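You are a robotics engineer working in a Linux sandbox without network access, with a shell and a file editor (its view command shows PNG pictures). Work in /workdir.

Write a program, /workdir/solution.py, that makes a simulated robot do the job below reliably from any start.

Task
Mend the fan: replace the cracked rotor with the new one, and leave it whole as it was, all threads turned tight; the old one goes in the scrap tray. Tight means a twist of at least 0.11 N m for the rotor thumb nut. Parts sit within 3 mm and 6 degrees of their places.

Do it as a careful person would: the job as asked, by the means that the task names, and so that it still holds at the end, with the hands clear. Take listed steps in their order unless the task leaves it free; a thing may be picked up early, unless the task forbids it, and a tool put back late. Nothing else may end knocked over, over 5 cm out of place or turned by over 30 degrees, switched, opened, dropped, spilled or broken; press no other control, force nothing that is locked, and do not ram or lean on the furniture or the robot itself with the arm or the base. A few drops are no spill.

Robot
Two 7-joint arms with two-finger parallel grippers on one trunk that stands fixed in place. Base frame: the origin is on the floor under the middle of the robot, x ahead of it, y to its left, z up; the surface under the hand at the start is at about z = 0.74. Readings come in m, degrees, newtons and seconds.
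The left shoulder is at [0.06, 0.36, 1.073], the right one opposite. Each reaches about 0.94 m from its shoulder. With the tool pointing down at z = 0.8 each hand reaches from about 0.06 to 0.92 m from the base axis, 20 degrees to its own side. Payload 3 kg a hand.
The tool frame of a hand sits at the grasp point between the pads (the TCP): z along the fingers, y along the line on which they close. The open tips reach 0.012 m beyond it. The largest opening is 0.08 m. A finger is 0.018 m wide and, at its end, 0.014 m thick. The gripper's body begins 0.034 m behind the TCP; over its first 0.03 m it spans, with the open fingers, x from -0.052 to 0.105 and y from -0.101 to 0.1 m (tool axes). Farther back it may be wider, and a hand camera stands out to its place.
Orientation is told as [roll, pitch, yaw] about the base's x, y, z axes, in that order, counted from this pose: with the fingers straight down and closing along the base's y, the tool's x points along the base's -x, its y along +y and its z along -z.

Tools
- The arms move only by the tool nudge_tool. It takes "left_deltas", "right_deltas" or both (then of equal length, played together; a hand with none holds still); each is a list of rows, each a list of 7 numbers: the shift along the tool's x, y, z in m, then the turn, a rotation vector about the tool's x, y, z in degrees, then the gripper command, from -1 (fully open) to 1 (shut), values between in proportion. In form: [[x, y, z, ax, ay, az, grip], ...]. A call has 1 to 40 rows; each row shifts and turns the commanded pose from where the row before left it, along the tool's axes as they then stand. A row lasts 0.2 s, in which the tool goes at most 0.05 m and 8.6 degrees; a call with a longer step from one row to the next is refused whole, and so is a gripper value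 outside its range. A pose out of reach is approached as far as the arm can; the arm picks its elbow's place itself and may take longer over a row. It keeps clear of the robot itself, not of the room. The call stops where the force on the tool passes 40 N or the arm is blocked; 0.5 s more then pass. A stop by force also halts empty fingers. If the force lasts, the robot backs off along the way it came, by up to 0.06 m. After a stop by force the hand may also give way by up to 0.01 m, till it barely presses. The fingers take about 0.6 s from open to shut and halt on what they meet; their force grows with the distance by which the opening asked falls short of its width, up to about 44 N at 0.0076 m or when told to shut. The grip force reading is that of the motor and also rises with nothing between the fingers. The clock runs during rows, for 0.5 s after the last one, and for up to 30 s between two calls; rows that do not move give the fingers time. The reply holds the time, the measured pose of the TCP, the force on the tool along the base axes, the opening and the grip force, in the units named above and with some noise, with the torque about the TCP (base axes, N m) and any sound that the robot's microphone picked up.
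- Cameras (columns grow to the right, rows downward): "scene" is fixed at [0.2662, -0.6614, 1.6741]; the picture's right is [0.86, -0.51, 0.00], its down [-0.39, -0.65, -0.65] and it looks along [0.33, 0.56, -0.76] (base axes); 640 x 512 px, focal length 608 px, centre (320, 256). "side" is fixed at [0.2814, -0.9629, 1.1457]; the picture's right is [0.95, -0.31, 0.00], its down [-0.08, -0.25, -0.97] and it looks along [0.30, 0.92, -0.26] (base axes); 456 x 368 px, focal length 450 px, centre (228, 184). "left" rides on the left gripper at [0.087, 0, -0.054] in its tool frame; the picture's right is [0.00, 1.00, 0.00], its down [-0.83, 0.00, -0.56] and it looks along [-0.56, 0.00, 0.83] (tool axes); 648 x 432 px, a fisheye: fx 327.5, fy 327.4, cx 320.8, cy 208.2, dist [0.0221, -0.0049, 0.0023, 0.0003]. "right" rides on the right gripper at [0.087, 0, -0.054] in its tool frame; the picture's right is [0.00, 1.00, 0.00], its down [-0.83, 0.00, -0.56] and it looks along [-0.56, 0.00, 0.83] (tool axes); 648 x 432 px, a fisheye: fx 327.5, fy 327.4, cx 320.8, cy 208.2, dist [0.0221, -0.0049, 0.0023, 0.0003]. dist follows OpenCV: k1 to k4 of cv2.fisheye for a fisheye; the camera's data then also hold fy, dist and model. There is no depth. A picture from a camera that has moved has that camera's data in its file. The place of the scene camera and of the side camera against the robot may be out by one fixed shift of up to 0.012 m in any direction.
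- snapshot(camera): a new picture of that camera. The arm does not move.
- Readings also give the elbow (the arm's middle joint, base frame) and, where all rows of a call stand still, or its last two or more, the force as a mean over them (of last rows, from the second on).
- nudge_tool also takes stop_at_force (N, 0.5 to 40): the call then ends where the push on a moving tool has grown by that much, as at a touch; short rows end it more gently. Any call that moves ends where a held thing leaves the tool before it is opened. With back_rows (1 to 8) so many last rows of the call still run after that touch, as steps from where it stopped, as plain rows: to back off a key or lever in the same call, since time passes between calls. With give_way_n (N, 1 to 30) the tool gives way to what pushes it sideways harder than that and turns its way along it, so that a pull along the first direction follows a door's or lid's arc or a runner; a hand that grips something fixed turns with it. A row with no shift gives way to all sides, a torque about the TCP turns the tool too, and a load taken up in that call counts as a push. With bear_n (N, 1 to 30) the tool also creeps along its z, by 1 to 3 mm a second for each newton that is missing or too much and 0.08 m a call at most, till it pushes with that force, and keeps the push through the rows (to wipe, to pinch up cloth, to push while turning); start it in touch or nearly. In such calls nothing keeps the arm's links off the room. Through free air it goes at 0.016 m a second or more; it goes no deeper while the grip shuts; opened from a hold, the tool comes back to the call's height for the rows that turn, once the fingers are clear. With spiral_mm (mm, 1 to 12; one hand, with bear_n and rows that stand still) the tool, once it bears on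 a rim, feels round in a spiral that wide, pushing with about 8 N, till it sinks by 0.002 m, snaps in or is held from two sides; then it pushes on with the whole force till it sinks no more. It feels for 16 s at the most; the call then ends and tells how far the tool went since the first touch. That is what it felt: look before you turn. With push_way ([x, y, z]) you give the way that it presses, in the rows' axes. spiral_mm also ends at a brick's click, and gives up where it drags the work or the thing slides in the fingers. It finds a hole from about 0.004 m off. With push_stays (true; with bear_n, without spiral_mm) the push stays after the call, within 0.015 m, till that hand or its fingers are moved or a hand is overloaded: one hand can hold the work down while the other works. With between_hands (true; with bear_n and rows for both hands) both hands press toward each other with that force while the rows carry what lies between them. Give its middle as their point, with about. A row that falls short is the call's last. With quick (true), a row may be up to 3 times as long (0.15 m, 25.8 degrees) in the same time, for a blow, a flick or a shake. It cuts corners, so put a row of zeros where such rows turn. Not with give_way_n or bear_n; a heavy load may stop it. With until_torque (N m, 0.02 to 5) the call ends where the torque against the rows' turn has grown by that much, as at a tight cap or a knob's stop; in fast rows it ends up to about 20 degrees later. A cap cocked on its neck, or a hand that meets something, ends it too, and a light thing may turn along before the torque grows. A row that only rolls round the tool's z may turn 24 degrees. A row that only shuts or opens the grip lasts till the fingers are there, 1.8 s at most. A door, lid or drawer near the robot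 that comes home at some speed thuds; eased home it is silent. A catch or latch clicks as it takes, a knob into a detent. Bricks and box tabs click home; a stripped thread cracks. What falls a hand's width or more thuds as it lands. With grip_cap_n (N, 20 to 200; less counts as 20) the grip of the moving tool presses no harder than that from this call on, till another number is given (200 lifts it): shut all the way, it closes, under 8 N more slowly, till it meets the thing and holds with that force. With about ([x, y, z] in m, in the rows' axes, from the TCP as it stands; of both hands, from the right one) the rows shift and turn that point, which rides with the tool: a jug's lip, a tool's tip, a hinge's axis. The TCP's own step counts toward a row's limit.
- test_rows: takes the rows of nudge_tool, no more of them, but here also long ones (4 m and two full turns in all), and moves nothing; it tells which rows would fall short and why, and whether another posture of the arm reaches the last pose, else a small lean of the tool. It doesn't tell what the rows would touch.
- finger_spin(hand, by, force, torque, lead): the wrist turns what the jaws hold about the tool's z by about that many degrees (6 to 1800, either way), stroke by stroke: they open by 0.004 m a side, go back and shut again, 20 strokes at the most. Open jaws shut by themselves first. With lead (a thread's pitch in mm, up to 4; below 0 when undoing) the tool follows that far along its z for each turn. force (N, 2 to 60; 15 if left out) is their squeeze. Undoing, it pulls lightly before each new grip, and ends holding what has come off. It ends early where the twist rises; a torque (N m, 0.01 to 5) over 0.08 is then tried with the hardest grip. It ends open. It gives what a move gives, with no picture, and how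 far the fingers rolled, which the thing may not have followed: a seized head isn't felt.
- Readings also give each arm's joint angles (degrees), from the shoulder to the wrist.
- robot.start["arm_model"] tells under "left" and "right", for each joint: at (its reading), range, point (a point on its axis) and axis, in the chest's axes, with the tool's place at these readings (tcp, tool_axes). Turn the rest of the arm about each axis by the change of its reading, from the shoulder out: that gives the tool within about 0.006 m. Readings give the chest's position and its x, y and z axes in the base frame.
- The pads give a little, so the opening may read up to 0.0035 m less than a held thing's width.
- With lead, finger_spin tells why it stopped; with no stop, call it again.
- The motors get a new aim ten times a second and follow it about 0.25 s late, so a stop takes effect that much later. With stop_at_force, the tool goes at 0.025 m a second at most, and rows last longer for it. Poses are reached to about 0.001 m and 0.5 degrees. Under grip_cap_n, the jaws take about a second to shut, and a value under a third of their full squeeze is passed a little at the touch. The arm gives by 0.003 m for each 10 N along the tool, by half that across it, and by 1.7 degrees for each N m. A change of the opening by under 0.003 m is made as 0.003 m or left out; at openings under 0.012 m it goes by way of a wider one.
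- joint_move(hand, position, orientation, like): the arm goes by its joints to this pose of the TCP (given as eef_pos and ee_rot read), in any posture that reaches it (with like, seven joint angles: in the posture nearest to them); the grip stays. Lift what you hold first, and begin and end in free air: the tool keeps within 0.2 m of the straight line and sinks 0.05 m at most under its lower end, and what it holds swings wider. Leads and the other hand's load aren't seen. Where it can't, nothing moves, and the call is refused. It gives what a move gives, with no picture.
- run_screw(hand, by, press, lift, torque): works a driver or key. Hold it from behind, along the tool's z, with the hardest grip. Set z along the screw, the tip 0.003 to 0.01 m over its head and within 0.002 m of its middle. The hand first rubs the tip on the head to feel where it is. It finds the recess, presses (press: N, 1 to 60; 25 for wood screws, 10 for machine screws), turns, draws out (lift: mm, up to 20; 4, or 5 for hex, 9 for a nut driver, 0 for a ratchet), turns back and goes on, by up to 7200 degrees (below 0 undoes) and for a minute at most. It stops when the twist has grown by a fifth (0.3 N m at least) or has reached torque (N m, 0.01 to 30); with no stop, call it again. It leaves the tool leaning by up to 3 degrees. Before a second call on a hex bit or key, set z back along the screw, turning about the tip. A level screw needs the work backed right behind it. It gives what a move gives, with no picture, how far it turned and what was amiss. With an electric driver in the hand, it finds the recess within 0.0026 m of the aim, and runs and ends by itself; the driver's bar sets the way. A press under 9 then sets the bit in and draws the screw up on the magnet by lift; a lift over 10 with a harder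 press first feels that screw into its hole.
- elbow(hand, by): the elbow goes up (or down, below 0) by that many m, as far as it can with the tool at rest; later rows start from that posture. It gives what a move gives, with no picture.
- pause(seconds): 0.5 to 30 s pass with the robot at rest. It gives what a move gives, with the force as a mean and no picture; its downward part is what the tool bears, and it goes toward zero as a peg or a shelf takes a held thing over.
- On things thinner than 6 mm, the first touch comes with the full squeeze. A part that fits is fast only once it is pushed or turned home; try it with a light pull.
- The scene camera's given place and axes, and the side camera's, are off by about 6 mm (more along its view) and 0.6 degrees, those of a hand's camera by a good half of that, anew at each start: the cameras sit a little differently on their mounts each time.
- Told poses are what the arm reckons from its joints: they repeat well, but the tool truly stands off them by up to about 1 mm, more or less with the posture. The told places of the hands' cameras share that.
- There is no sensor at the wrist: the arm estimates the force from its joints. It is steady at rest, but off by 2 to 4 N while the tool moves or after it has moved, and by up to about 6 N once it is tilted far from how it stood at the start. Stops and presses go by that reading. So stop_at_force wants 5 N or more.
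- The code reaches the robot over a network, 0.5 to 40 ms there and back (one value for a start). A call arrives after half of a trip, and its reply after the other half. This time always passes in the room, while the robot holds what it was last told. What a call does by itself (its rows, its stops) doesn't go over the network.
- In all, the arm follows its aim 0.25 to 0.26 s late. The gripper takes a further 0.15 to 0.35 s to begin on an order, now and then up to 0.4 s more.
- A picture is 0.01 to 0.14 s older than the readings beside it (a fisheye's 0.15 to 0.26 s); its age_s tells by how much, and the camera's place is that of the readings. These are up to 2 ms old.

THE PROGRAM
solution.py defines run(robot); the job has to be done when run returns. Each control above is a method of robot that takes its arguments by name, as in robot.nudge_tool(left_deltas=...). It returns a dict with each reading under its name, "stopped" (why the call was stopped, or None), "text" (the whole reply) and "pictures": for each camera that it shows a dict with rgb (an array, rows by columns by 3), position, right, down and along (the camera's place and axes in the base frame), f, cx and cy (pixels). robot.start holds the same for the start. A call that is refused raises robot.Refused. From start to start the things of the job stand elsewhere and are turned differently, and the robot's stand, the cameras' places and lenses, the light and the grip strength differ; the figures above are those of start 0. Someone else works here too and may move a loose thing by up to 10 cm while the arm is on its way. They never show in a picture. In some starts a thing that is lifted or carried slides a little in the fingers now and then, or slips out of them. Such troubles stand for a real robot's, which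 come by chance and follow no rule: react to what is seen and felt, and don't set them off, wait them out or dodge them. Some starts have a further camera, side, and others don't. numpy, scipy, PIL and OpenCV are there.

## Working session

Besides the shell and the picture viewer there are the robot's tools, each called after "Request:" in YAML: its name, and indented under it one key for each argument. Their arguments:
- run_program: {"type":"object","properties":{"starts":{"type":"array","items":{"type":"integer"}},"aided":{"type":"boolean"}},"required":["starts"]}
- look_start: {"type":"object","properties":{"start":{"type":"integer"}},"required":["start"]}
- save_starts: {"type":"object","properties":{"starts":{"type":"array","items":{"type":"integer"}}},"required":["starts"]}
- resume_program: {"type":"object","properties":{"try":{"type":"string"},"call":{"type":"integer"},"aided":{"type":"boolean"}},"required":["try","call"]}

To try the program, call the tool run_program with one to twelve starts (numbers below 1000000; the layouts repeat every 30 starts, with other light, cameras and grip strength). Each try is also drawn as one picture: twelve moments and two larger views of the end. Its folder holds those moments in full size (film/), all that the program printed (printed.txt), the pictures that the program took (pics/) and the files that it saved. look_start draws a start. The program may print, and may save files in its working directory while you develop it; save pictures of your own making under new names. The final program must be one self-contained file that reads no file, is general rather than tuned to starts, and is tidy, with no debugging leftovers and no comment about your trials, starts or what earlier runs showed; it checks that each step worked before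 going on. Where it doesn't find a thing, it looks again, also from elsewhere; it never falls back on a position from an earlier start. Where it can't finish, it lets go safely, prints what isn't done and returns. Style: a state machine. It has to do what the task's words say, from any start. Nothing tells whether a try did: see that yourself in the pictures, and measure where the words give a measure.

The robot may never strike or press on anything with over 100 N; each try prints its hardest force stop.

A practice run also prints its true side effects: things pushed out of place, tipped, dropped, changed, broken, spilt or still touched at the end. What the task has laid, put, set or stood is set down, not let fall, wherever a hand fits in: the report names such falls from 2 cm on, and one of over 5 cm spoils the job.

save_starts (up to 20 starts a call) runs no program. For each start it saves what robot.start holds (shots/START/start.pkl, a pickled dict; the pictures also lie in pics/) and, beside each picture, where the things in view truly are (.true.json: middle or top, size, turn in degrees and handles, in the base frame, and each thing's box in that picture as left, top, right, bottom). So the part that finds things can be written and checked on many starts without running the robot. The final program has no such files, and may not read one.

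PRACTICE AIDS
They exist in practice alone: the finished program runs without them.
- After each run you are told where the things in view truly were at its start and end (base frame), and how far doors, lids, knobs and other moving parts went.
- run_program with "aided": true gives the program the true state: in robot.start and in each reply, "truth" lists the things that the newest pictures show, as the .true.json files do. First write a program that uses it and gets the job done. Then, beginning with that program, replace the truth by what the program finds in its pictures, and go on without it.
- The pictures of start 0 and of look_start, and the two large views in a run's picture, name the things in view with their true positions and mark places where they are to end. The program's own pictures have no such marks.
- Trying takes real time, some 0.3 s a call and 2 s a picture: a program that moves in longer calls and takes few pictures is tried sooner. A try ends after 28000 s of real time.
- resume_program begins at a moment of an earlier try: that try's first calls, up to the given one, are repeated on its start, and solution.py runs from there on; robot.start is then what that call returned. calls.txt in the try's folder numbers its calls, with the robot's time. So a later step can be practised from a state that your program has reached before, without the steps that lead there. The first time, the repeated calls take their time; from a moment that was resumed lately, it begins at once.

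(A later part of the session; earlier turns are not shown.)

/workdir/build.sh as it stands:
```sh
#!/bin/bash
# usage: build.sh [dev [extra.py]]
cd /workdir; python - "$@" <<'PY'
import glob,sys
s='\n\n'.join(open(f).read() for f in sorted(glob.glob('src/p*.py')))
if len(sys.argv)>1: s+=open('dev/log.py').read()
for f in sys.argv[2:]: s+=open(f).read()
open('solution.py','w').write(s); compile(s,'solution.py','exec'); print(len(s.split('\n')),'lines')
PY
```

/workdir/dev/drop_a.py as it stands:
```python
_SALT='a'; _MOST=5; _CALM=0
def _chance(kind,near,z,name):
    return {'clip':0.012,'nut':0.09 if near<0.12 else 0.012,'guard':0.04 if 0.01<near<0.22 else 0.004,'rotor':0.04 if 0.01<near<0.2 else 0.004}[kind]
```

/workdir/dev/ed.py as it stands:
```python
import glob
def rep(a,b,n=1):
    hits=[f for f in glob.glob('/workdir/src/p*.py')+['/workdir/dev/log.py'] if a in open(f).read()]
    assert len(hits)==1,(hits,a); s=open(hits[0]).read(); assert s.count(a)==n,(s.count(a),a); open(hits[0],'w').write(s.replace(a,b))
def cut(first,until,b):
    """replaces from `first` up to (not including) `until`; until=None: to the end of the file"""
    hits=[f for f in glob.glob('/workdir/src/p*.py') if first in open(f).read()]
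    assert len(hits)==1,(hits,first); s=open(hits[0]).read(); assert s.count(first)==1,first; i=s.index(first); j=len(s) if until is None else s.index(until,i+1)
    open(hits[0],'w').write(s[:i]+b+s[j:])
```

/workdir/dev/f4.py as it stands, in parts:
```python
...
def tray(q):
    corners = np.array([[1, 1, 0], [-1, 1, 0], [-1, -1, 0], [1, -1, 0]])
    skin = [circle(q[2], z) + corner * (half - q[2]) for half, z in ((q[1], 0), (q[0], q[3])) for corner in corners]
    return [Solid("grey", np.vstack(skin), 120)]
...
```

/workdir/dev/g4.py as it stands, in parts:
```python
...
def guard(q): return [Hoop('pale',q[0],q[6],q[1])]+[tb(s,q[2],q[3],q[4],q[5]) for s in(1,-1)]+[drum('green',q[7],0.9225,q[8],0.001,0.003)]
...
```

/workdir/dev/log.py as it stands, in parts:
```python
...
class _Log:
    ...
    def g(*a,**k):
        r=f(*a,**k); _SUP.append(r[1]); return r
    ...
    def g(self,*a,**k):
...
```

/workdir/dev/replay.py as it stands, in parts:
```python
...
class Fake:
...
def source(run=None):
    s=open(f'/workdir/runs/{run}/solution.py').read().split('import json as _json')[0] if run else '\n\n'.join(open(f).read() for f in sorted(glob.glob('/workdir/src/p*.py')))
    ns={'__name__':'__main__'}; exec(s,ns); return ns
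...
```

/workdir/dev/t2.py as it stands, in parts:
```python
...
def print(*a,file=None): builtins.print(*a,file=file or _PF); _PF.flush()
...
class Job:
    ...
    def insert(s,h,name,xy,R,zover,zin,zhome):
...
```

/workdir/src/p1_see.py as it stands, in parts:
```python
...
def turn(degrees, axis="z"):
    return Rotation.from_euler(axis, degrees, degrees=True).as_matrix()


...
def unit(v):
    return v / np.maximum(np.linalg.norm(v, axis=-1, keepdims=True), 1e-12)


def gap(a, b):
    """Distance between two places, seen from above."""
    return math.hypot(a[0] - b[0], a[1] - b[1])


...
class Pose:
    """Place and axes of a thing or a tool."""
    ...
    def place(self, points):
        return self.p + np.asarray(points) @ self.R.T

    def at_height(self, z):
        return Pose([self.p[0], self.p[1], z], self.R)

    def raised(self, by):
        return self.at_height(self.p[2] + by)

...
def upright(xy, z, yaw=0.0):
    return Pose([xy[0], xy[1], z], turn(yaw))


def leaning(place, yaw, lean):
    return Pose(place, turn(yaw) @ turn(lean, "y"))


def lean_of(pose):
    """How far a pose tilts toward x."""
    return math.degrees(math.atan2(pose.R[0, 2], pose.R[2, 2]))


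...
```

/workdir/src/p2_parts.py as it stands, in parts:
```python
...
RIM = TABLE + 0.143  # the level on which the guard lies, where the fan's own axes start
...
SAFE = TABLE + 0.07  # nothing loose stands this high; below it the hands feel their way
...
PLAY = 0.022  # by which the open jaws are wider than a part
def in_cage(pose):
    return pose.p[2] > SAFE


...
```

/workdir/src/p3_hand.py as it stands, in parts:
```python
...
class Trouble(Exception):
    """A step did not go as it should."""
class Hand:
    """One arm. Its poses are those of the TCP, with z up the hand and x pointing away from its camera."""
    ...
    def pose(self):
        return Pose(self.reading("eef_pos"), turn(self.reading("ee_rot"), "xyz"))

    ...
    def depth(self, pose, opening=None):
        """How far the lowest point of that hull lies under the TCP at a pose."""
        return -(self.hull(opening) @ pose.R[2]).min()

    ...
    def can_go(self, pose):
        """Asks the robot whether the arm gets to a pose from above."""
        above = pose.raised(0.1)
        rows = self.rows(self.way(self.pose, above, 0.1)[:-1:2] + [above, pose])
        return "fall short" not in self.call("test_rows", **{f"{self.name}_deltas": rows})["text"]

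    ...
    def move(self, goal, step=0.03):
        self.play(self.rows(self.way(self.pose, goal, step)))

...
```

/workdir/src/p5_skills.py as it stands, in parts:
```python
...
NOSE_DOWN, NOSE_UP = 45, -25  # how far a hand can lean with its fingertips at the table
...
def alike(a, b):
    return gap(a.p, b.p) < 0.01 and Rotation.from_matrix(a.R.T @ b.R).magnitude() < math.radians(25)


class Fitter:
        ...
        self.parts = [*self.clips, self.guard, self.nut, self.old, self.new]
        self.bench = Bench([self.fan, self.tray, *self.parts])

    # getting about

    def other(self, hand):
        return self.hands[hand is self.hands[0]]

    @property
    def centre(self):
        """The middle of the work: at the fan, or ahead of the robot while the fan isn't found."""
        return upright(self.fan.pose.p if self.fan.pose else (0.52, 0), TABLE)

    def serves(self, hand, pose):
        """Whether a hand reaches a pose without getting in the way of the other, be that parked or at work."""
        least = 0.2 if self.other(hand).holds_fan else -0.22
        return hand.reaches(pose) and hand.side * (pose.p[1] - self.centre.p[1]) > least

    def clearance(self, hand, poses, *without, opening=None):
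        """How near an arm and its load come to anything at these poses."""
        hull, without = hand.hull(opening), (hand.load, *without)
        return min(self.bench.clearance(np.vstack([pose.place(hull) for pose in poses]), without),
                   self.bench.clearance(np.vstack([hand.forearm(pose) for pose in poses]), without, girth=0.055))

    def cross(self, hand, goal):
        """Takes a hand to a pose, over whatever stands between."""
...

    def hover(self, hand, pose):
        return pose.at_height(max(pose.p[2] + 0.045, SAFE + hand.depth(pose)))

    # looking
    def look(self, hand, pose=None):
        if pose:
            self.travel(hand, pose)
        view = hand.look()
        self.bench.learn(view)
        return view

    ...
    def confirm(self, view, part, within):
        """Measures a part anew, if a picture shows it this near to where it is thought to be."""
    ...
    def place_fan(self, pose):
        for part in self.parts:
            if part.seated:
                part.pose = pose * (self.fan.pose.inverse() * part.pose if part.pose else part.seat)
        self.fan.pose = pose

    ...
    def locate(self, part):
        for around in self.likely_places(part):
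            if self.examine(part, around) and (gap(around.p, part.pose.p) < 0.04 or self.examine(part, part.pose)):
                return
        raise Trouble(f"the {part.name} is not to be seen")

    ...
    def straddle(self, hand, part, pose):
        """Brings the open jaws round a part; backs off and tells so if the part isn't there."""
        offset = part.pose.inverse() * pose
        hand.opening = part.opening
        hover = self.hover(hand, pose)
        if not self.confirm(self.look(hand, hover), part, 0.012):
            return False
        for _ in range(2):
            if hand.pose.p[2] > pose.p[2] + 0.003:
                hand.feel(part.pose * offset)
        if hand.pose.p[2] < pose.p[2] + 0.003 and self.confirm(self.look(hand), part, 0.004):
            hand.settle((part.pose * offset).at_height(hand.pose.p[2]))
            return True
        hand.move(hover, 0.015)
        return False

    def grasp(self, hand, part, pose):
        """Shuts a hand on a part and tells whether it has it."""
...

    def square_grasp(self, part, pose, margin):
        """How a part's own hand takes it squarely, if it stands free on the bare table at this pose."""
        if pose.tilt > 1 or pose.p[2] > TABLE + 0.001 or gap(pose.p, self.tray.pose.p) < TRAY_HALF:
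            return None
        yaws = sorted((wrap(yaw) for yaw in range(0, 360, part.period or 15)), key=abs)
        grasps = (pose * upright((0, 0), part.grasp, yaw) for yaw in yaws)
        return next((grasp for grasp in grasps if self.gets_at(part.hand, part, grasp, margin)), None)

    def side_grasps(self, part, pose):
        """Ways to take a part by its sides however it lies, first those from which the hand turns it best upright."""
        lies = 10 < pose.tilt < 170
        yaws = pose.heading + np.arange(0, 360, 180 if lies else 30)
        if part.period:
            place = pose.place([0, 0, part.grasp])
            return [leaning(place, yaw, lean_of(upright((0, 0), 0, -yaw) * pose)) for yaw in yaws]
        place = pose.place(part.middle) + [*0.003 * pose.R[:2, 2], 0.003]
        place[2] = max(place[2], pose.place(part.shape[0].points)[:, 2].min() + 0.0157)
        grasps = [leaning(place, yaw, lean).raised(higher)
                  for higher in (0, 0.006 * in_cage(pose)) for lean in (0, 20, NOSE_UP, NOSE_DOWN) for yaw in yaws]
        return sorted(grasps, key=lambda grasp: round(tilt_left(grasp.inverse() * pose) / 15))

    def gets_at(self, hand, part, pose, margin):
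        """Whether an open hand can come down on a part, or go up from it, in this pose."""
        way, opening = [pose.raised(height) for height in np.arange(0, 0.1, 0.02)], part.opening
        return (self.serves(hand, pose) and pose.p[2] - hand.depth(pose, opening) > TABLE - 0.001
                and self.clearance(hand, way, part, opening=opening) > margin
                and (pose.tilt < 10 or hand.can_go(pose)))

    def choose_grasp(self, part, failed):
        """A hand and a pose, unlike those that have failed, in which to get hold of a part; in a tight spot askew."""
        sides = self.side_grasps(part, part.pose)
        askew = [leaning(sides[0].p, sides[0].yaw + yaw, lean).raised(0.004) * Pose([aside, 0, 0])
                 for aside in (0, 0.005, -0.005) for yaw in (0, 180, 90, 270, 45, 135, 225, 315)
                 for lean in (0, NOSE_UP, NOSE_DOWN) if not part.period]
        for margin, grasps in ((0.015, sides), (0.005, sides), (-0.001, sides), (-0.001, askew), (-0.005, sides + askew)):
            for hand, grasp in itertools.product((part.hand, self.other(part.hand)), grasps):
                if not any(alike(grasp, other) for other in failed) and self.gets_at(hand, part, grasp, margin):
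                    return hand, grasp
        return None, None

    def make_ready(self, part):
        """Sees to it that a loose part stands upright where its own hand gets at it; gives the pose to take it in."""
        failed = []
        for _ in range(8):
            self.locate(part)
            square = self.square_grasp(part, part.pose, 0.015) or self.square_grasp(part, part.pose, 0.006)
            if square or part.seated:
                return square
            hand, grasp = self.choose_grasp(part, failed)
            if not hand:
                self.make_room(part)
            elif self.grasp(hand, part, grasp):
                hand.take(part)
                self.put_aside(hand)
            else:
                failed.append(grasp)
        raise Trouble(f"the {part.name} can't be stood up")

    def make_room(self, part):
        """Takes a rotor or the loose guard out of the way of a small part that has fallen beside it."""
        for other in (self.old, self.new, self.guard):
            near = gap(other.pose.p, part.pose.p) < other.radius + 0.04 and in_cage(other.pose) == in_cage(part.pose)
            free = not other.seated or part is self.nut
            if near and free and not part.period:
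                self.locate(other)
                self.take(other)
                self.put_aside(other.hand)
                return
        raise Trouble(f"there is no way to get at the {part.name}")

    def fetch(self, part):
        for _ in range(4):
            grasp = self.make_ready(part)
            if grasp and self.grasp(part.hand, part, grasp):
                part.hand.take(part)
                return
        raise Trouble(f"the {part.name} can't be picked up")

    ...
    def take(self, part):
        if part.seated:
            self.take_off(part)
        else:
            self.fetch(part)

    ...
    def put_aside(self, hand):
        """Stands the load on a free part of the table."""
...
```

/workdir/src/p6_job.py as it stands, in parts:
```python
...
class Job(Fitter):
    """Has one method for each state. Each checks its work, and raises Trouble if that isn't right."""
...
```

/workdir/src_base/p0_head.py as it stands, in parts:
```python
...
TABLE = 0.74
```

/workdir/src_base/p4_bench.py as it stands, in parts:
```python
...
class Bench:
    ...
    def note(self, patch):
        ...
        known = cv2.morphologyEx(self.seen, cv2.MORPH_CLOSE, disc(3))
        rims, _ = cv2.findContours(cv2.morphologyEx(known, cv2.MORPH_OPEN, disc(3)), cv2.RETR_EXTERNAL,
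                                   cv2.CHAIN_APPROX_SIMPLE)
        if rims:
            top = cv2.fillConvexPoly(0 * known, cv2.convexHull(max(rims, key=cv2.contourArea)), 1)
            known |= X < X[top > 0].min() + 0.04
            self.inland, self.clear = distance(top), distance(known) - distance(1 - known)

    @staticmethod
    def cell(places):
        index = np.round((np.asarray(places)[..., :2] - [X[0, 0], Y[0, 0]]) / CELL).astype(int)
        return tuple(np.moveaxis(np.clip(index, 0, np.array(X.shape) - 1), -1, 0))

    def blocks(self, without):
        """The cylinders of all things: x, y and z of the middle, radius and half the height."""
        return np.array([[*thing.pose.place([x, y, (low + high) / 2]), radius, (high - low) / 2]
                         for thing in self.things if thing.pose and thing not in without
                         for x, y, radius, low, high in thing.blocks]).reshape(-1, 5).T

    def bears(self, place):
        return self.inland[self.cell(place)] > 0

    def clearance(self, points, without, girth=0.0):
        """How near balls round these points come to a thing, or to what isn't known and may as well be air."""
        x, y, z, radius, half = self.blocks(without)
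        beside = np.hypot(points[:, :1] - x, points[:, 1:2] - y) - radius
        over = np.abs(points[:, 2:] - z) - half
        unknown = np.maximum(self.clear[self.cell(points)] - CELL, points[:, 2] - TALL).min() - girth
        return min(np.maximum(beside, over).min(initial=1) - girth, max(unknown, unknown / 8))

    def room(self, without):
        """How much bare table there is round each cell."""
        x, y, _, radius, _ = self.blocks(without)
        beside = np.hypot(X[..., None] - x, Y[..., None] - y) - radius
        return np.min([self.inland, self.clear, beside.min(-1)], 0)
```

```bash
cd /workdir; sed -n 601,1250p runs/030_start20/log.txt | grep -E "^#.*(choose_grasp|confirm|examine|straddle ->|make_room|grasp ->)|^!" | cut -c1-190 | head -70; grep -n "calibrate ->" runs/030_start20/log.txt
```

```text
#   examine thumb nut (0.5747 0.0654 0.8830 y39.1 t0.0) [call 246 t 557.6]
#   examine -> True (0.5524 0.0708 0.8546 y33.0 t35.2) err -0.9 0.2 11.6 truetilt 36 sup 0.81 pic53
#  choose_grasp thumb nut -> [None None]   pic53
#  make_room thumb nut [call 255 t 565.8]
#    examine cracked rotor (0.5605 -0.0000 0.8600 y-0.3 t0.0) [call 255 t 565.8]
#    examine -> True (0.5591 0.0009 0.8600 y-0.8 t0.1) err -1.0 0.4 -0.0 y0.2 sup 0.62 pic56
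#      confirm cracked rotor -> True (0.5592 0.0009 0.8600 y-1.0 t0.1) err -0.9 0.4 -0.0 y-0.0 sup 0.54 pic58
#      confirm cracked rotor -> True (0.5589 0.0011 0.8600 y-0.9 t0.1) err -1.2 0.6 -0.0 y0.1 sup 0.33 pic59
#     straddle -> True  sup 0.54 pic59
#     confirm cracked rotor -> True (0.5594 0.0012 0.8600 y-2.3 t0.1) err -0.8 0.7 1.0 y-0.3 sup 0.36 pic60
#    grasp -> True  sup 0.54 pic60
! 286 stopped in row 19 (right hand): the force on the tool changed by as much as was asked; the commanded pose now lies on the row's line, as far along as the tool got
#   examine thumb nut (0.5524 0.0708 0.8546 y33.0 t35.2) [call 289 t 625.4]
#   examine -> True (0.5524 0.0706 0.8547 y26.9 t37.6) err -0.5 0.2 12.7 truetilt 39 sup 0.79 pic64
#  choose_grasp thumb nut -> [left (0.5608 0.0664 0.8696 y-84.5 t0.0)]   pic64
#    confirm thumb nut -> True (0.5523 0.0710 0.8547 y28.4 t37.6) err -0.6 0.7 12.7 truetilt 39 sup 0.75 pic65
#    confirm thumb nut -> False (0.5523 0.0710 0.8547 y28.4 t37.6) err -0.6 0.7 12.7 truetilt 39 sup 0.12 pic66
#   straddle -> False  sup 0.75 pic66
#  grasp -> False  sup 0.75 pic66
#   examine thumb nut (0.5523 0.0710 0.8547 y28.4 t37.6) [call 307 t 650.9]
#   examine -> True (0.5514 0.0704 0.8543 y15.5 t42.8) err -0.8 -0.2 12.3 truetilt 39 sup 0.81 pic69
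#  choose_grasp thumb nut -> [left (0.5603 0.0709 0.8687 y-131.8 t0.0)]   pic69
#    confirm thumb nut -> True (0.5518 0.0703 0.8543 y16.8 t42.8) err -0.5 -0.1 12.3 truetilt 39 sup 0.77 pic70
! 322 stopped in row 7 (left hand): the force on the tool changed by as much as was asked; the commanded pose now lies on the row's line, as far along as the tool got
! 323 stopped in row 2 (left hand): the force on the tool changed by as much as was asked; the commanded pose now lies on the row's line, as far along as the tool got
#   straddle -> False  sup 0.77 pic70
#  grasp -> False  sup 0.77 pic70
#   examine thumb nut (0.5518 0.0703 0.8543 y16.8 t42.8) [call 324 t 674.5]
#   examine -> True (0.5523 0.0705 0.8547 y13.6 t39.3) err -0.4 0.2 12.7 truetilt 40 sup 0.79 pic73
! 335 every row is in reach
#  choose_grasp thumb nut -> [left (0.5605 0.0713 0.8695 y-84.0 t45.0)]   pic73
#    confirm thumb nut -> True (0.5523 0.0706 0.8547 y13.4 t39.3) err -0.4 0.3 12.7 truetilt 40 sup 0.92 pic74
! 340 stopped in row 3 (left hand): the force on the tool changed by as much as was asked; the commanded pose now lies on the row's line, as far along as the tool got
! 341 stopped in row 2 (left hand): the force on the tool changed by as much as was asked; the commanded pose now lies on the row's line, as far along as the tool got
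#   straddle -> False  sup 0.92 pic74
#  grasp -> False  sup 0.92 pic74
#   examine thumb nut (0.5523 0.0706 0.8547 y13.4 t39.3) [call 342 t 697.5]
#   examine -> True (0.5523 0.0707 0.8546 y10.6 t38.5) err -0.5 0.1 12.6 truetilt 40 sup 0.77 pic77
#  choose_grasp thumb nut -> [left (0.5604 0.0713 0.8694 y49.2 t0.0)]   pic77
#    confirm thumb nut -> True (0.5525 0.0711 0.8546 y9.1 t38.5) err -0.3 0.4 12.6 truetilt 40 sup 0.92 pic78
! 357 stopped in row 8 (left hand): the force on the tool changed by as much as was asked; the commanded pose now lies on the row's line, as far along as the tool got
! 358 stopped in row 3 (left hand): the force on the tool changed by as much as was asked; the commanded pose now lies on the row's line, as far along as the tool got
#   straddle -> False  sup 0.92 pic78
#  grasp -> False  sup 0.92 pic78
#   examine thumb nut (0.5525 0.0711 0.8546 y9.1 t38.5) [call 359 t 724.0]
#   examine -> True (0.5513 0.0705 0.8543 y11.8 t44.4) err -0.8 -0.0 12.3 truetilt 40 sup 0.78 pic81
#  choose_grasp thumb nut -> [right (0.5603 0.0711 0.8685 y93.8 t0.0)]   pic81
#    confirm thumb nut -> True (0.5509 0.0720 0.8543 y10.9 t44.4) err -1.1 1.4 12.3 truetilt 40 sup 0.80 pic82
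! 375 stopped in row 12 (right hand): the force on the tool changed by as much as was asked; the commanded pose now lies on the row's line, as far along as the tool got
! 376 stopped in row 2 (right hand): the force on the tool changed by as much as was asked; the commanded pose now lies on the row's line, as far along as the tool got
#   straddle -> False  sup 0.80 pic82
#  grasp -> False  sup 0.80 pic82
#   examine thumb nut (0.5509 0.0720 0.8543 y10.9 t44.4) [call 377 t 752.5]
#   examine -> True (0.5526 0.0710 0.8548 y9.0 t37.8) err -0.3 -0.6 12.8 truetilt 41 sup 0.72 pic85
#  choose_grasp thumb nut -> [left (0.5602 0.0766 0.8697 y-86.2 t0.0)]   pic85
#    confirm thumb nut -> True (0.5526 0.0717 0.8548 y9.6 t37.8) err -0.3 0.2 12.8 truetilt 41 sup 0.53 pic86
! 394 stopped in row 12 (left hand): the force on the tool changed by as much as was asked; the commanded pose now lies on the row's line, as far along as the tool got
! 395 stopped in row 2 (left hand): the force on the tool changed by as much as was asked; the commanded pose now lies on the row's line, as far along as the tool got
#   straddle -> False  sup 0.53 pic86
#  grasp -> False  sup 0.53 pic86
#   examine thumb nut (0.5526 0.0717 0.8548 y9.6 t37.8) [call 396 t 781.4]
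#   examine -> True (0.5513 0.0709 0.8542 y15.2 t44.6) err -0.7 -0.5 12.2 truetilt 41 sup 0.76 pic89
#  choose_grasp thumb nut -> [None None]   pic89
#  make_room thumb nut [call 406 t 792.7]
#  make_room TROUBLE there is no way to get at the thumb nut 
#   examine thumb nut (0.5513 0.0709 0.8542 y15.2 t44.6) [call 407 t 798.1]
#   examine -> True (0.5514 0.0709 0.8543 y11.8 t44.3) err -0.6 -0.5 12.3 truetilt 41 sup 0.74 pic92
#  choose_grasp thumb nut -> [left (0.5609 0.0667 0.8685 y-85.3 t0.0)]   pic92
#    confirm thumb nut -> True (0.5521 0.0706 0.8543 y12.2 t44.3) err 0.0 -0.8 12.3 truetilt 41 sup 0.58 pic93
#    confirm thumb nut -> False (0.5521 0.0706 0.8543 y12.2 t44.3) err 0.0 -0.8 12.3 truetilt 41 sup 0.25 pic94
72:# calibrate -> None (0.5589 0.0009 0.8830 y-0.1 t0.0) err -1.1 0.9 0.0 y-0.1 mount [-0.8  3.6  0.9] sup 0.72 pic10
110:# calibrate -> None (0.5597 0.0003 0.8830 y0.1 t0.0) err -0.3 0.3 0.0 y0.1 mount [2.1 3.9 0.1] sup 0.70 pic15
```

```bash
cd /workdir; cp -r src src_redesign1; cd dev; cat > /tmp/e1.py <<'EOF'
import sys; sys.path.insert(0,'/workdir/dev')
from ed import *
rep('''    def clearance(self, points, without, girth=0.0):
        """How near balls round these points come to a thing, or to what isn't known and may as well be air."""
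        x, y, z, radius, half = self.blocks(without)
        beside = np.hypot(points[:, :1] - x, points[:, 1:2] - y) - radius
        over = np.abs(points[:, 2:] - z) - half
''','''    def clearance(self, points, without, girth=0.0, rising=False):
        """How near balls round these points come, as they are or rising from there, to a thing.

        What isn't known may as well be air, so it counts for less.
        """
        x, y, z, radius, half = self.blocks(without)
        beside = np.hypot(points[:, :1] - x, points[:, 1:2] - y) - radius
        over = (points[:, 2:] - z if rising else np.abs(points[:, 2:] - z)) - half
''')
rep('''    def clearance(self, hand, poses, *without, opening=None):
        """How near an arm and its load come to anything at these poses."""
        hull, without = hand.hull(opening), (hand.load, *without)
        return min(self.bench.clearance(np.vstack([pose.place(hull) for pose in poses]), without),
''','''    def clearance(self, hand, poses, *without, opening=None):
        """How near an arm and its load come to anything at these poses, and straight up from the last of them."""
        hull, without = hand.hull(opening), (hand.load, *without)
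        return min(self.bench.clearance(poses[-1].place(hull), without, rising=True),
                   self.bench.clearance(np.vstack([pose.place(hull) for pose in poses]), without),
''')
rep('''    def hover(self, hand, pose):
        return pose.at_height(max(pose.p[2] + 0.045, SAFE + hand.depth(pose)))
''','''    @staticmethod
    def hover(hand, pose):
        """From where a hand comes to a pose: with a load from straight above, else along its fingers."""
        higher = max(0.045, SAFE + hand.depth(pose) - pose.p[2])
        return pose.raised(higher) if hand.load else pose * Pose([0, 0, higher / max(pose.R[2, 2], 0.5)])
''')
rep('''    @property
    def opening(self):
        """Of the jaws that come round it; there is little room in the fan's cage."""
        return self.width + (0.013 if in_cage(self.pose) and not self.seated else PLAY)
''','''    @property
    def caged(self):
        """Whether it lies loose in the fan's cage, where there is little room."""
        return in_cage(self.pose) and not self.seated

    @property
    def opening(self):
        """Of the jaws that come round it."""
        return self.width + (0.013 if self.caged else PLAY)
''')
rep('''        if hand.pose.p[2] < pose.p[2] + 0.003 and self.confirm(self.look(hand), part, 0.004):
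''','''        deep_enough = hand.pose.p[2] < pose.p[2] + (0.006 if part.caged else 0.003)
        if deep_enough and (self.confirm(self.look(hand), part, 0.004) or part.caged):
''')
rep('''            return [leaning(place, yaw, lean_of(upright((0, 0), 0, -yaw) * pose)) for yaw in yaws]
''','''            return [leaning(place, yaw, lean_of(upright((0, 0), 0, -yaw) * pose) + lean)
                    for lean in (0, NOSE_UP, -NOSE_UP) for yaw in yaws]
''')
rep('''        """Whether an open hand can come down on a part, or go up from it, in this pose."""
        way, opening = [pose.raised(height) for height in np.arange(0, 0.1, 0.02)], part.opening
        return (self.serves(hand, pose) and pose.p[2] - hand.depth(pose, opening) > TABLE - 0.001
                and self.clearance(hand, way, part, opening=opening) > margin
''','''        """Whether an open hand can come down on a part, or go up from it, in this pose."""
        return (self.serves(hand, pose) and pose.p[2] - hand.depth(pose, part.opening) > TABLE - 0.001
                and self.clearance(hand, hand.way(pose, self.hover(hand, pose), 0.008), part,
                                   opening=part.opening) > margin
''')
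rep('''        for margin, grasps in ((0.015, sides), (0.005, sides), (-0.001, sides), (-0.001, askew), (-0.005, sides + askew)):
''','''        for margin, grasps in ((0.015, sides), (0.005, sides), (0, sides), (0, askew), (-0.002, sides + askew)):
''')
rep('''    def square_grasp(self, part, pose, margin):
''','''    def pick_up(self, hand, part, pose):
        """Grips a loose part and draws it back the way that the hand came, and out from under the fan's cage."""
        if not self.grasp(hand, part, pose):
            return False
        back = self.hover(hand, hand.pose)
        hand.take(part)
        hand.move(back, 0.015)
        under = self.fan.radius + part.radius - gap(back.p, self.centre.p)
        if under > 0 and not part.caged:
            hand.move(Pose(back.p + under * unit((back.p - self.centre.p) * [1, 1, 0]), back.R), 0.015)
        return True

    def square_grasp(self, part, pose, margin):
''')
rep('''            elif self.grasp(hand, part, grasp):
                hand.take(part)
''','''            elif self.pick_up(hand, part, grasp):
''')
rep('''            if grasp and self.grasp(part.hand, part, grasp):
                part.hand.take(part)
''','''            if grasp and self.pick_up(part.hand, part, grasp):
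''')
EOF
python /tmp/e1.py; cd /workdir; ./build.sh dev; grep -n "choose_grasp\|examine ->" runs/030_start19/log.txt | tail -5; grep -n "choose_grasp\|examine ->" runs/030_start26/log.txt | tail -5; cat dev/replay.py
```

```text
1744 lines
1149:#  choose_grasp new rotor -> [None None]   pic103
1174:#   examine -> True (0.4589 0.0161 0.8927 y2.3 t45.1) err -0.3 -1.5 54.7 y-0.7 truetilt 45 sup 0.62 pic106
1183:#  choose_grasp new rotor -> [None None]   pic106
1208:#   examine -> True (0.4591 0.0160 0.8928 y2.4 t45.1) err -0.2 -1.6 54.8 y-0.6 truetilt 45 sup 0.66 pic109
1217:#  choose_grasp new rotor -> [None None]   pic109
1070:#  choose_grasp cracked rotor -> [None None]   pic101
1095:#   examine -> True (0.4922 -0.1358 0.7400 y18.1 t0.0) err 0.3 1.0 0.0 y0.1 sup 0.48 pic104
1098:#  choose_grasp cracked rotor -> [None None]   pic104
1123:#   examine -> True (0.4922 -0.1360 0.7400 y18.2 t0.0) err 0.2 0.9 0.0 y0.2 sup 0.49 pic107
1126:#  choose_grasp cracked rotor -> [None None]   pic107
"""replay(run, upto, src=None): runs the run's own program (or the current source) against its log; gives namespace, job"""
import json,glob,re,os,pickle,numpy as np,cv2
from data import pic
class Stop(Exception): pass
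class Fake:
    class Refused(Exception): pass
    def __init__(s,run,upto):
        d=f'/workdir/runs/{run}'; s.L=[json.loads(l) for l in open(d+'/log.jsonl')]; s.n=0; s.upto=upto; s.text={}; s.T={}; s.clips=[]; s.npic=0
        for l in open(d+'/log.txt'):
            if l.startswith('! '): n,t=l[2:].split(' ',1); s.text[int(n)]=s.text.get(int(n),'')+t
        s.files=[f for f in sorted(glob.glob(d+'/pics/*.png'),key=lambda f:int(f.split('/')[-1].split('_')[0])) if '/000_' not in f]
        s.start=dict(s.L[0]); s.start['arm_model']=pickle.load(open('/workdir/shots/17/start.pkl','rb'))['arm_model']; s.by={r['n']:r for r in s.L}
    def __getattr__(s,name):
        def call(**k):
            if s.n>=s.upto: raise Stop
            s.n+=1; r=dict(s.by[s.n]); assert r['call']==name,(s.n,r['call'],name)
            r['text']=s.text.get(s.n,'')
            for t in r.get('truth') or []: s.T[t['name']]=t
            s.clips=[t for t in r.get('truth') or [] if t['name']=='guard clip'] or s.clips
            if name=='snapshot': r['pictures']={k['camera']:pic(s.files[s.npic])}; s.npic+=1
            return r
        return call
def source(run=None):
    s=open(f'/workdir/runs/{run}/solution.py').read().split('import json as _json')[0] if run else '\n\n'.join(open(f).read() for f in sorted(glob.glob('/workdir/src/p*.py')))
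    ns={'__name__':'__main__'}; exec(s,ns); return ns
def replay(run,upto,hook=None):
    ns=source(run); robot=Fake(run,upto); job=ns['Job'](robot); job.views=[]
    look=ns['Hand'].look
    def spy(h):
        v=look(h); v.n=robot.n; v.pic=robot.npic; v.hand=h.pose; v.name=h.name; v.T=dict(robot.T); v.clips=robot.clips
        if hook: hook(ns,job,h,v)
        job.views=(job.views+[v])[-6:]; return v
    ns['Hand'].look=spy
    try: job.run()
    except Stop: pass
    return ns,job,robot
def plan(ns,job,s=4,extra=None):
    b=job.bench; im=np.dstack([b.seen*120+(b.inland>0)*80,(b.clear>0)*180,b.seen*180]).astype(np.uint8)
    im=cv2.resize(im,None,fx=s,fy=s,interpolation=cv2.INTER_NEAREST); X,Y=ns['X'],ns['Y']
    px=lambda x,y:(int((y-Y[0,0])*100*s+s/2),int((x-X[0,0])*100*s+s/2))
    for x,y,z,r,h in b.blocks([]).T: cv2.circle(im,px(x,y),max(1,int(r*100*s)),(0,0,255),1)
    for x,y in extra if extra is not None else []: cv2.circle(im,px(x,y),2,(255,0,0),-1)
    return im[::-1,::-1].copy()
```

```bash
cd /workdir/dev; cat > tgrasp.py <<'EOF'
import sys; sys.path.insert(0,'/workdir/dev')
from replay import *; import time
ns=source(); globals().update({k:v for k,v in ns.items() if not k.startswith('__')})
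Hand.can_go=lambda s,p:True
def mk(fx,name,stage):
    job=Job(Fake('030_start19',0)); fan=upright((fx,0),RIM); job.place_fan(fan)
    job.tray.pose=upright((fx,-0.33),TABLE); job.new.pose=upright((fx,0.33),TABLE)
    job.bench.note(((X>fx-0.25)&(X<fx+0.48)&(abs(Y)<0.7)).astype(np.uint8))
    job.old.hand=job.tray.hand=job.hands[0]; job.new.hand=job.guard.hand=job.nut.hand=job.hands[1]
    part=next(p for p in job.parts if p.name==name)
    for p in job.parts[:stage]: p.seated=False; p.pose=upright((fx+0.4,0.6),TABLE)
    part.seated=False
    return job,part
def show(job,part,pose,label):
    part.pose=pose; t=time.time(); sq=job.square_grasp(part,pose,0.006); h,g=(None,None) if sq else job.choose_grasp(part,[])
    return label+':'+('sq' if sq else f"{h.name[0]}{g.yaw:.0f}/{lean_of(upright((0,0),0,-g.yaw)*g):.0f}" if h else 'NO')+(f'({time.time()-t:.0f}s)' if time.time()-t>3 else '')
for fx in (0.46,0.7):
    job,part=mk(fx,'new rotor',5)
    print(fx,'hang',*[show(job,part,Pose([fx+0.016*math.cos(a),0.016*math.sin(a),0.8928],turn(math.degrees(a))@turn(45,'y')),str(round(math.degrees(a)))) for a in np.radians([0,90,180,270])])
    for name,stage,rs in (('cracked rotor',5,(0.125,0.14,0.16)),('guard',3,(0.15,0.18)),('left clip',2,(0.10,0.12,0.14,0.16))):
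        job,part=mk(fx,name,stage)
        for r in rs: print(fx,name,r,*[show(job,part,upright((fx+r*math.cos(a),r*math.sin(a)),TABLE),str(round(math.degrees(a)))) for a in np.radians([0,45,90,180,225,270])])
    job,part=mk(fx,'thumb nut',5)
    for r in (0.05,0.07):
        print(fx,'nut',r,*[show(job,part,leaning([fx,r,0.864],hd,t)*Pose(-part.middle),f'{hd}/{t}') for hd,t in ((0,0),(0,40),(45,40),(90,40),(270,40),(0,90),(90,90))])
EOF
python tgrasp.py
```

```text
0.46 hang 0:l-0/45 90:l-90/-20 180:l180/45 270:l-90/20
0.46 cracked rotor 0.125 0:r180/-25 45:NO 90:NO 180:r-0/-25 225:NO 270:NO
0.46 cracked rotor 0.14 0:r180/-25 45:r-150/-25 90:NO(3s) 180:r-0/-25 225:r30/-25 270:NO
0.46 cracked rotor 0.16 0:r180/-25 45:r-150/-25 90:r-120/-25 180:r-0/-25 225:r30/-25 270:r60/-25
0.46 guard 0.15 0:l180/-25 45:l-150/-25 90:NO 180:l-0/-25 225:l30/-25 270:NO
0.46 guard 0.18 0:sq 45:l-150/-25 90:l-90/-25 180:sq 225:l30/-25 270:r90/-25
0.46 left clip 0.1 0:NO(16s) 45:NO(16s) 90:NO(16s) 180:NO(16s) 225:NO(17s) 270:NO(17s)
0.46 left clip 0.12 0:NO(16s) 45:l-135/-25(9s) 90:NO(16s) 180:l-0/-25(6s) 225:l30/-25(11s) 270:NO(15s)
0.46 left clip 0.14 0:NO(15s) 45:l-150/-25(3s) 90:NO(15s) 180:l-0/-25 225:l30/-25(3s) 270:NO(15s)
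0.46 left clip 0.16 0:l180/-25(6s) 45:l-150/-25 90:r90/45(8s) 180:l-0/-25 225:l30/-25(3s) 270:r90/-25(15s)
0.46 nut 0.05 0/0:l30/0(4s) 0/40:NO(4s) 45/40:l-135/0 90/40:l-90/0 270/40:l-90/0 0/90:NO(4s) 90/90:l-90/0
0.46 nut 0.07 0/0:l-90/0(4s) 0/40:l-90/0 45/40:l-90/0 90/40:l-90/0 270/40:l-90/0 0/90:l-90/0 90/90:l-90/0
0.7 hang 0:NO 90:l-90/-20 180:l180/45 270:l-90/20
0.7 cracked rotor 0.125 0:NO 45:NO 90:NO 180:r-0/-25 225:NO 270:NO
0.7 cracked rotor 0.14 0:NO 45:NO 90:NO 180:r-0/-25 225:r30/-25 270:NO
0.7 cracked rotor 0.16 0:NO 45:NO 90:l-120/-25 180:r-0/-25 225:r30/-25 270:r60/-25
0.7 guard 0.15 0:NO 45:NO 90:NO 180:l-0/-25 225:l30/-25 270:NO
0.7 guard 0.18 0:NO 45:NO 90:l-90/-25 180:sq 225:l30/-25 270:r90/-25
0.7 left clip 0.1 0:NO(4s) 45:NO(7s) 90:NO(10s) 180:NO(13s) 225:NO(12s) 270:NO(10s)
0.7 left clip 0.12 0:NO 45:NO(5s) 90:NO(8s) 180:l-0/-25(6s) 225:l30/-25(10s) 270:NO(8s)
0.7 left clip 0.14 0:NO 45:NO(5s) 90:NO(8s) 180:l-0/-25 225:l30/-25 270:NO(8s)
0.7 left clip 0.16 0:NO 45:NO(3s) 90:NO(8s) 180:l-0/-25 225:l30/-25(3s) 270:r90/-25(7s)
0.7 nut 0.05 0/0:l30/0(3s) 0/40:NO 45/40:l-135/0 90/40:l-90/0 270/40:l-90/0 0/90:NO(3s) 90/90:l-90/0
0.7 nut 0.07 0/0:l-90/0 0/40:l-90/0 45/40:l-90/0 90/40:l-90/0 270/40:l-90/0 0/90:l-90/0 90/90:l-90/0
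```

```bash
cd /workdir/dev; cat > /tmp/e2.py <<'EOF'
import sys; sys.path.insert(0,'/workdir/dev')
from ed import *
cut('    def gets_at(self, hand, part, pose, margin):','    def make_ready','''    def gets_at(self, hand, part, pose, margin, *without):
        """Whether an open hand can come down on a part, or go up from it, in this pose."""
        if not self.serves(hand, pose) or pose.p[2] - hand.depth(pose, part.opening) < TABLE - 0.001:
            return False
        way = [Pose(place, pose.R) for place in np.linspace(pose.p, self.hover(hand, pose).p, 3)]
        return (self.clearance(hand, way, part, *without, opening=part.opening) > margin
                and (pose.tilt < 10 or hand.can_go(pose)))

    def choose_grasp(self, part, failed, *without):
        """A hand and a pose, unlike those that have failed, in which to get hold of a part; in a tight spot askew."""
        sides = self.side_grasps(part, part.pose)
        askew = [leaning(sides[0].p, sides[0].yaw + yaw, lean).raised(higher) * Pose([aside, 0, 0])
                 for aside, higher in ((0, 0.004), (0.005, 0.004), (-0.005, 0.004), (0, 0.007), (-0.005, 0.007))
                 for yaw in (0, 180, 90, 270, 45, 135, 225, 315) for lean in (0, NOSE_UP, NOSE_DOWN) if not part.period]
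        for margin, grasps in ((0.015, sides), (0.005, sides), (0, sides), (0, askew), (-0.002, sides + askew)):
            for hand, grasp in itertools.product((part.hand, self.other(part.hand)), grasps):
                if not any(alike(grasp, other) for other in failed) and self.gets_at(hand, part, grasp, margin, *without):
                    return hand, grasp
        return None

''')
rep('''            hand, grasp = self.choose_grasp(part, failed)
            if not hand:
                self.make_room(part)
            elif self.pick_up(hand, part, grasp):
''','''            choice = self.choose_grasp(part, failed)
            if not choice:
                self.make_room(part, failed)
                continue
            hand, grasp = choice
            if self.pick_up(hand, part, grasp):
''')
cut('    def make_room(self, part):','    def fetch','''    def make_room(self, part, failed):
        """Takes away the rotor or the guard that keeps the hands from a small part."""
        for other in (self.old, self.new, self.guard):
            free = not other.seated or part is self.nut
            if free and not part.period and self.choose_grasp(part, failed, other):
                self.locate(other)
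                self.take(other)
                self.put_aside(other.hand)
                return
        raise Trouble(f"there is no way to get at the {part.name}")

''')
EOF
python /tmp/e2.py; sed -i 's/h,g=(None,None) if sq else job.choose_grasp(part,\[\])/h,g=(None,None) if sq else job.choose_grasp(part,[],*W(job,part)) or (None,None)/; s/^def show/W=lambda job,part:[job.new] if part is not job.new else []\ndef show/' tgrasp.py; python tgrasp.py | grep -E "clip|nut"
```

```text
0.46 left clip 0.1 0:NO(8s) 45:NO(7s) 90:NO(8s) 180:NO(8s) 225:NO(7s) 270:NO(7s)
0.46 left clip 0.12 0:NO(7s) 45:l-150/-25 90:NO(7s) 180:l-0/-25 225:l30/-25 270:NO(8s)
0.46 left clip 0.14 0:NO(7s) 45:l-150/-25 90:l-120/-25 180:l-0/-25 225:l30/-25 270:NO(7s)
0.46 left clip 0.16 0:l180/-25 45:l-150/-25 90:l-90/-25 180:l-0/-25 225:l30/-25 270:l-90/45(3s)
0.46 nut 0.05 0/0:l30/0 0/40:l-90/0 45/40:l-135/0 90/40:l-90/0 270/40:l-90/0 0/90:l-90/0 90/90:l-90/0
0.46 nut 0.07 0/0:l-90/0 0/40:l-90/0 45/40:l-90/0 90/40:l-90/0 270/40:l-90/0 0/90:l-90/0 90/90:l-90/0
0.7 left clip 0.1 0:NO 45:NO(4s) 90:NO(7s) 180:NO(8s) 225:NO(8s) 270:NO(6s)
0.7 left clip 0.12 0:NO 45:NO 90:NO(4s) 180:l-0/-25 225:l30/-25 270:NO(4s)
0.7 left clip 0.14 0:NO 45:NO 90:l-120/-25 180:l-0/-25 225:l30/-25 270:NO(4s)
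0.7 left clip 0.16 0:NO 45:NO 90:l-90/-25 180:l-0/-25 225:l30/-25 270:r90/-25(4s)
0.7 nut 0.05 0/0:l30/0 0/40:l-90/0 45/40:l-135/0 90/40:l-90/0 270/40:l-90/0 0/90:l-90/0 90/90:l-90/0
0.7 nut 0.07 0/0:l-90/0 0/40:l-90/0 45/40:l-90/0 90/40:l-90/0 270/40:l-90/0 0/90:l-90/0 90/90:l-90/0
```

```bash
cd /workdir; ./build.sh dev dev/drop.py dev/drop_a.py
```

```text
1780 lines
```

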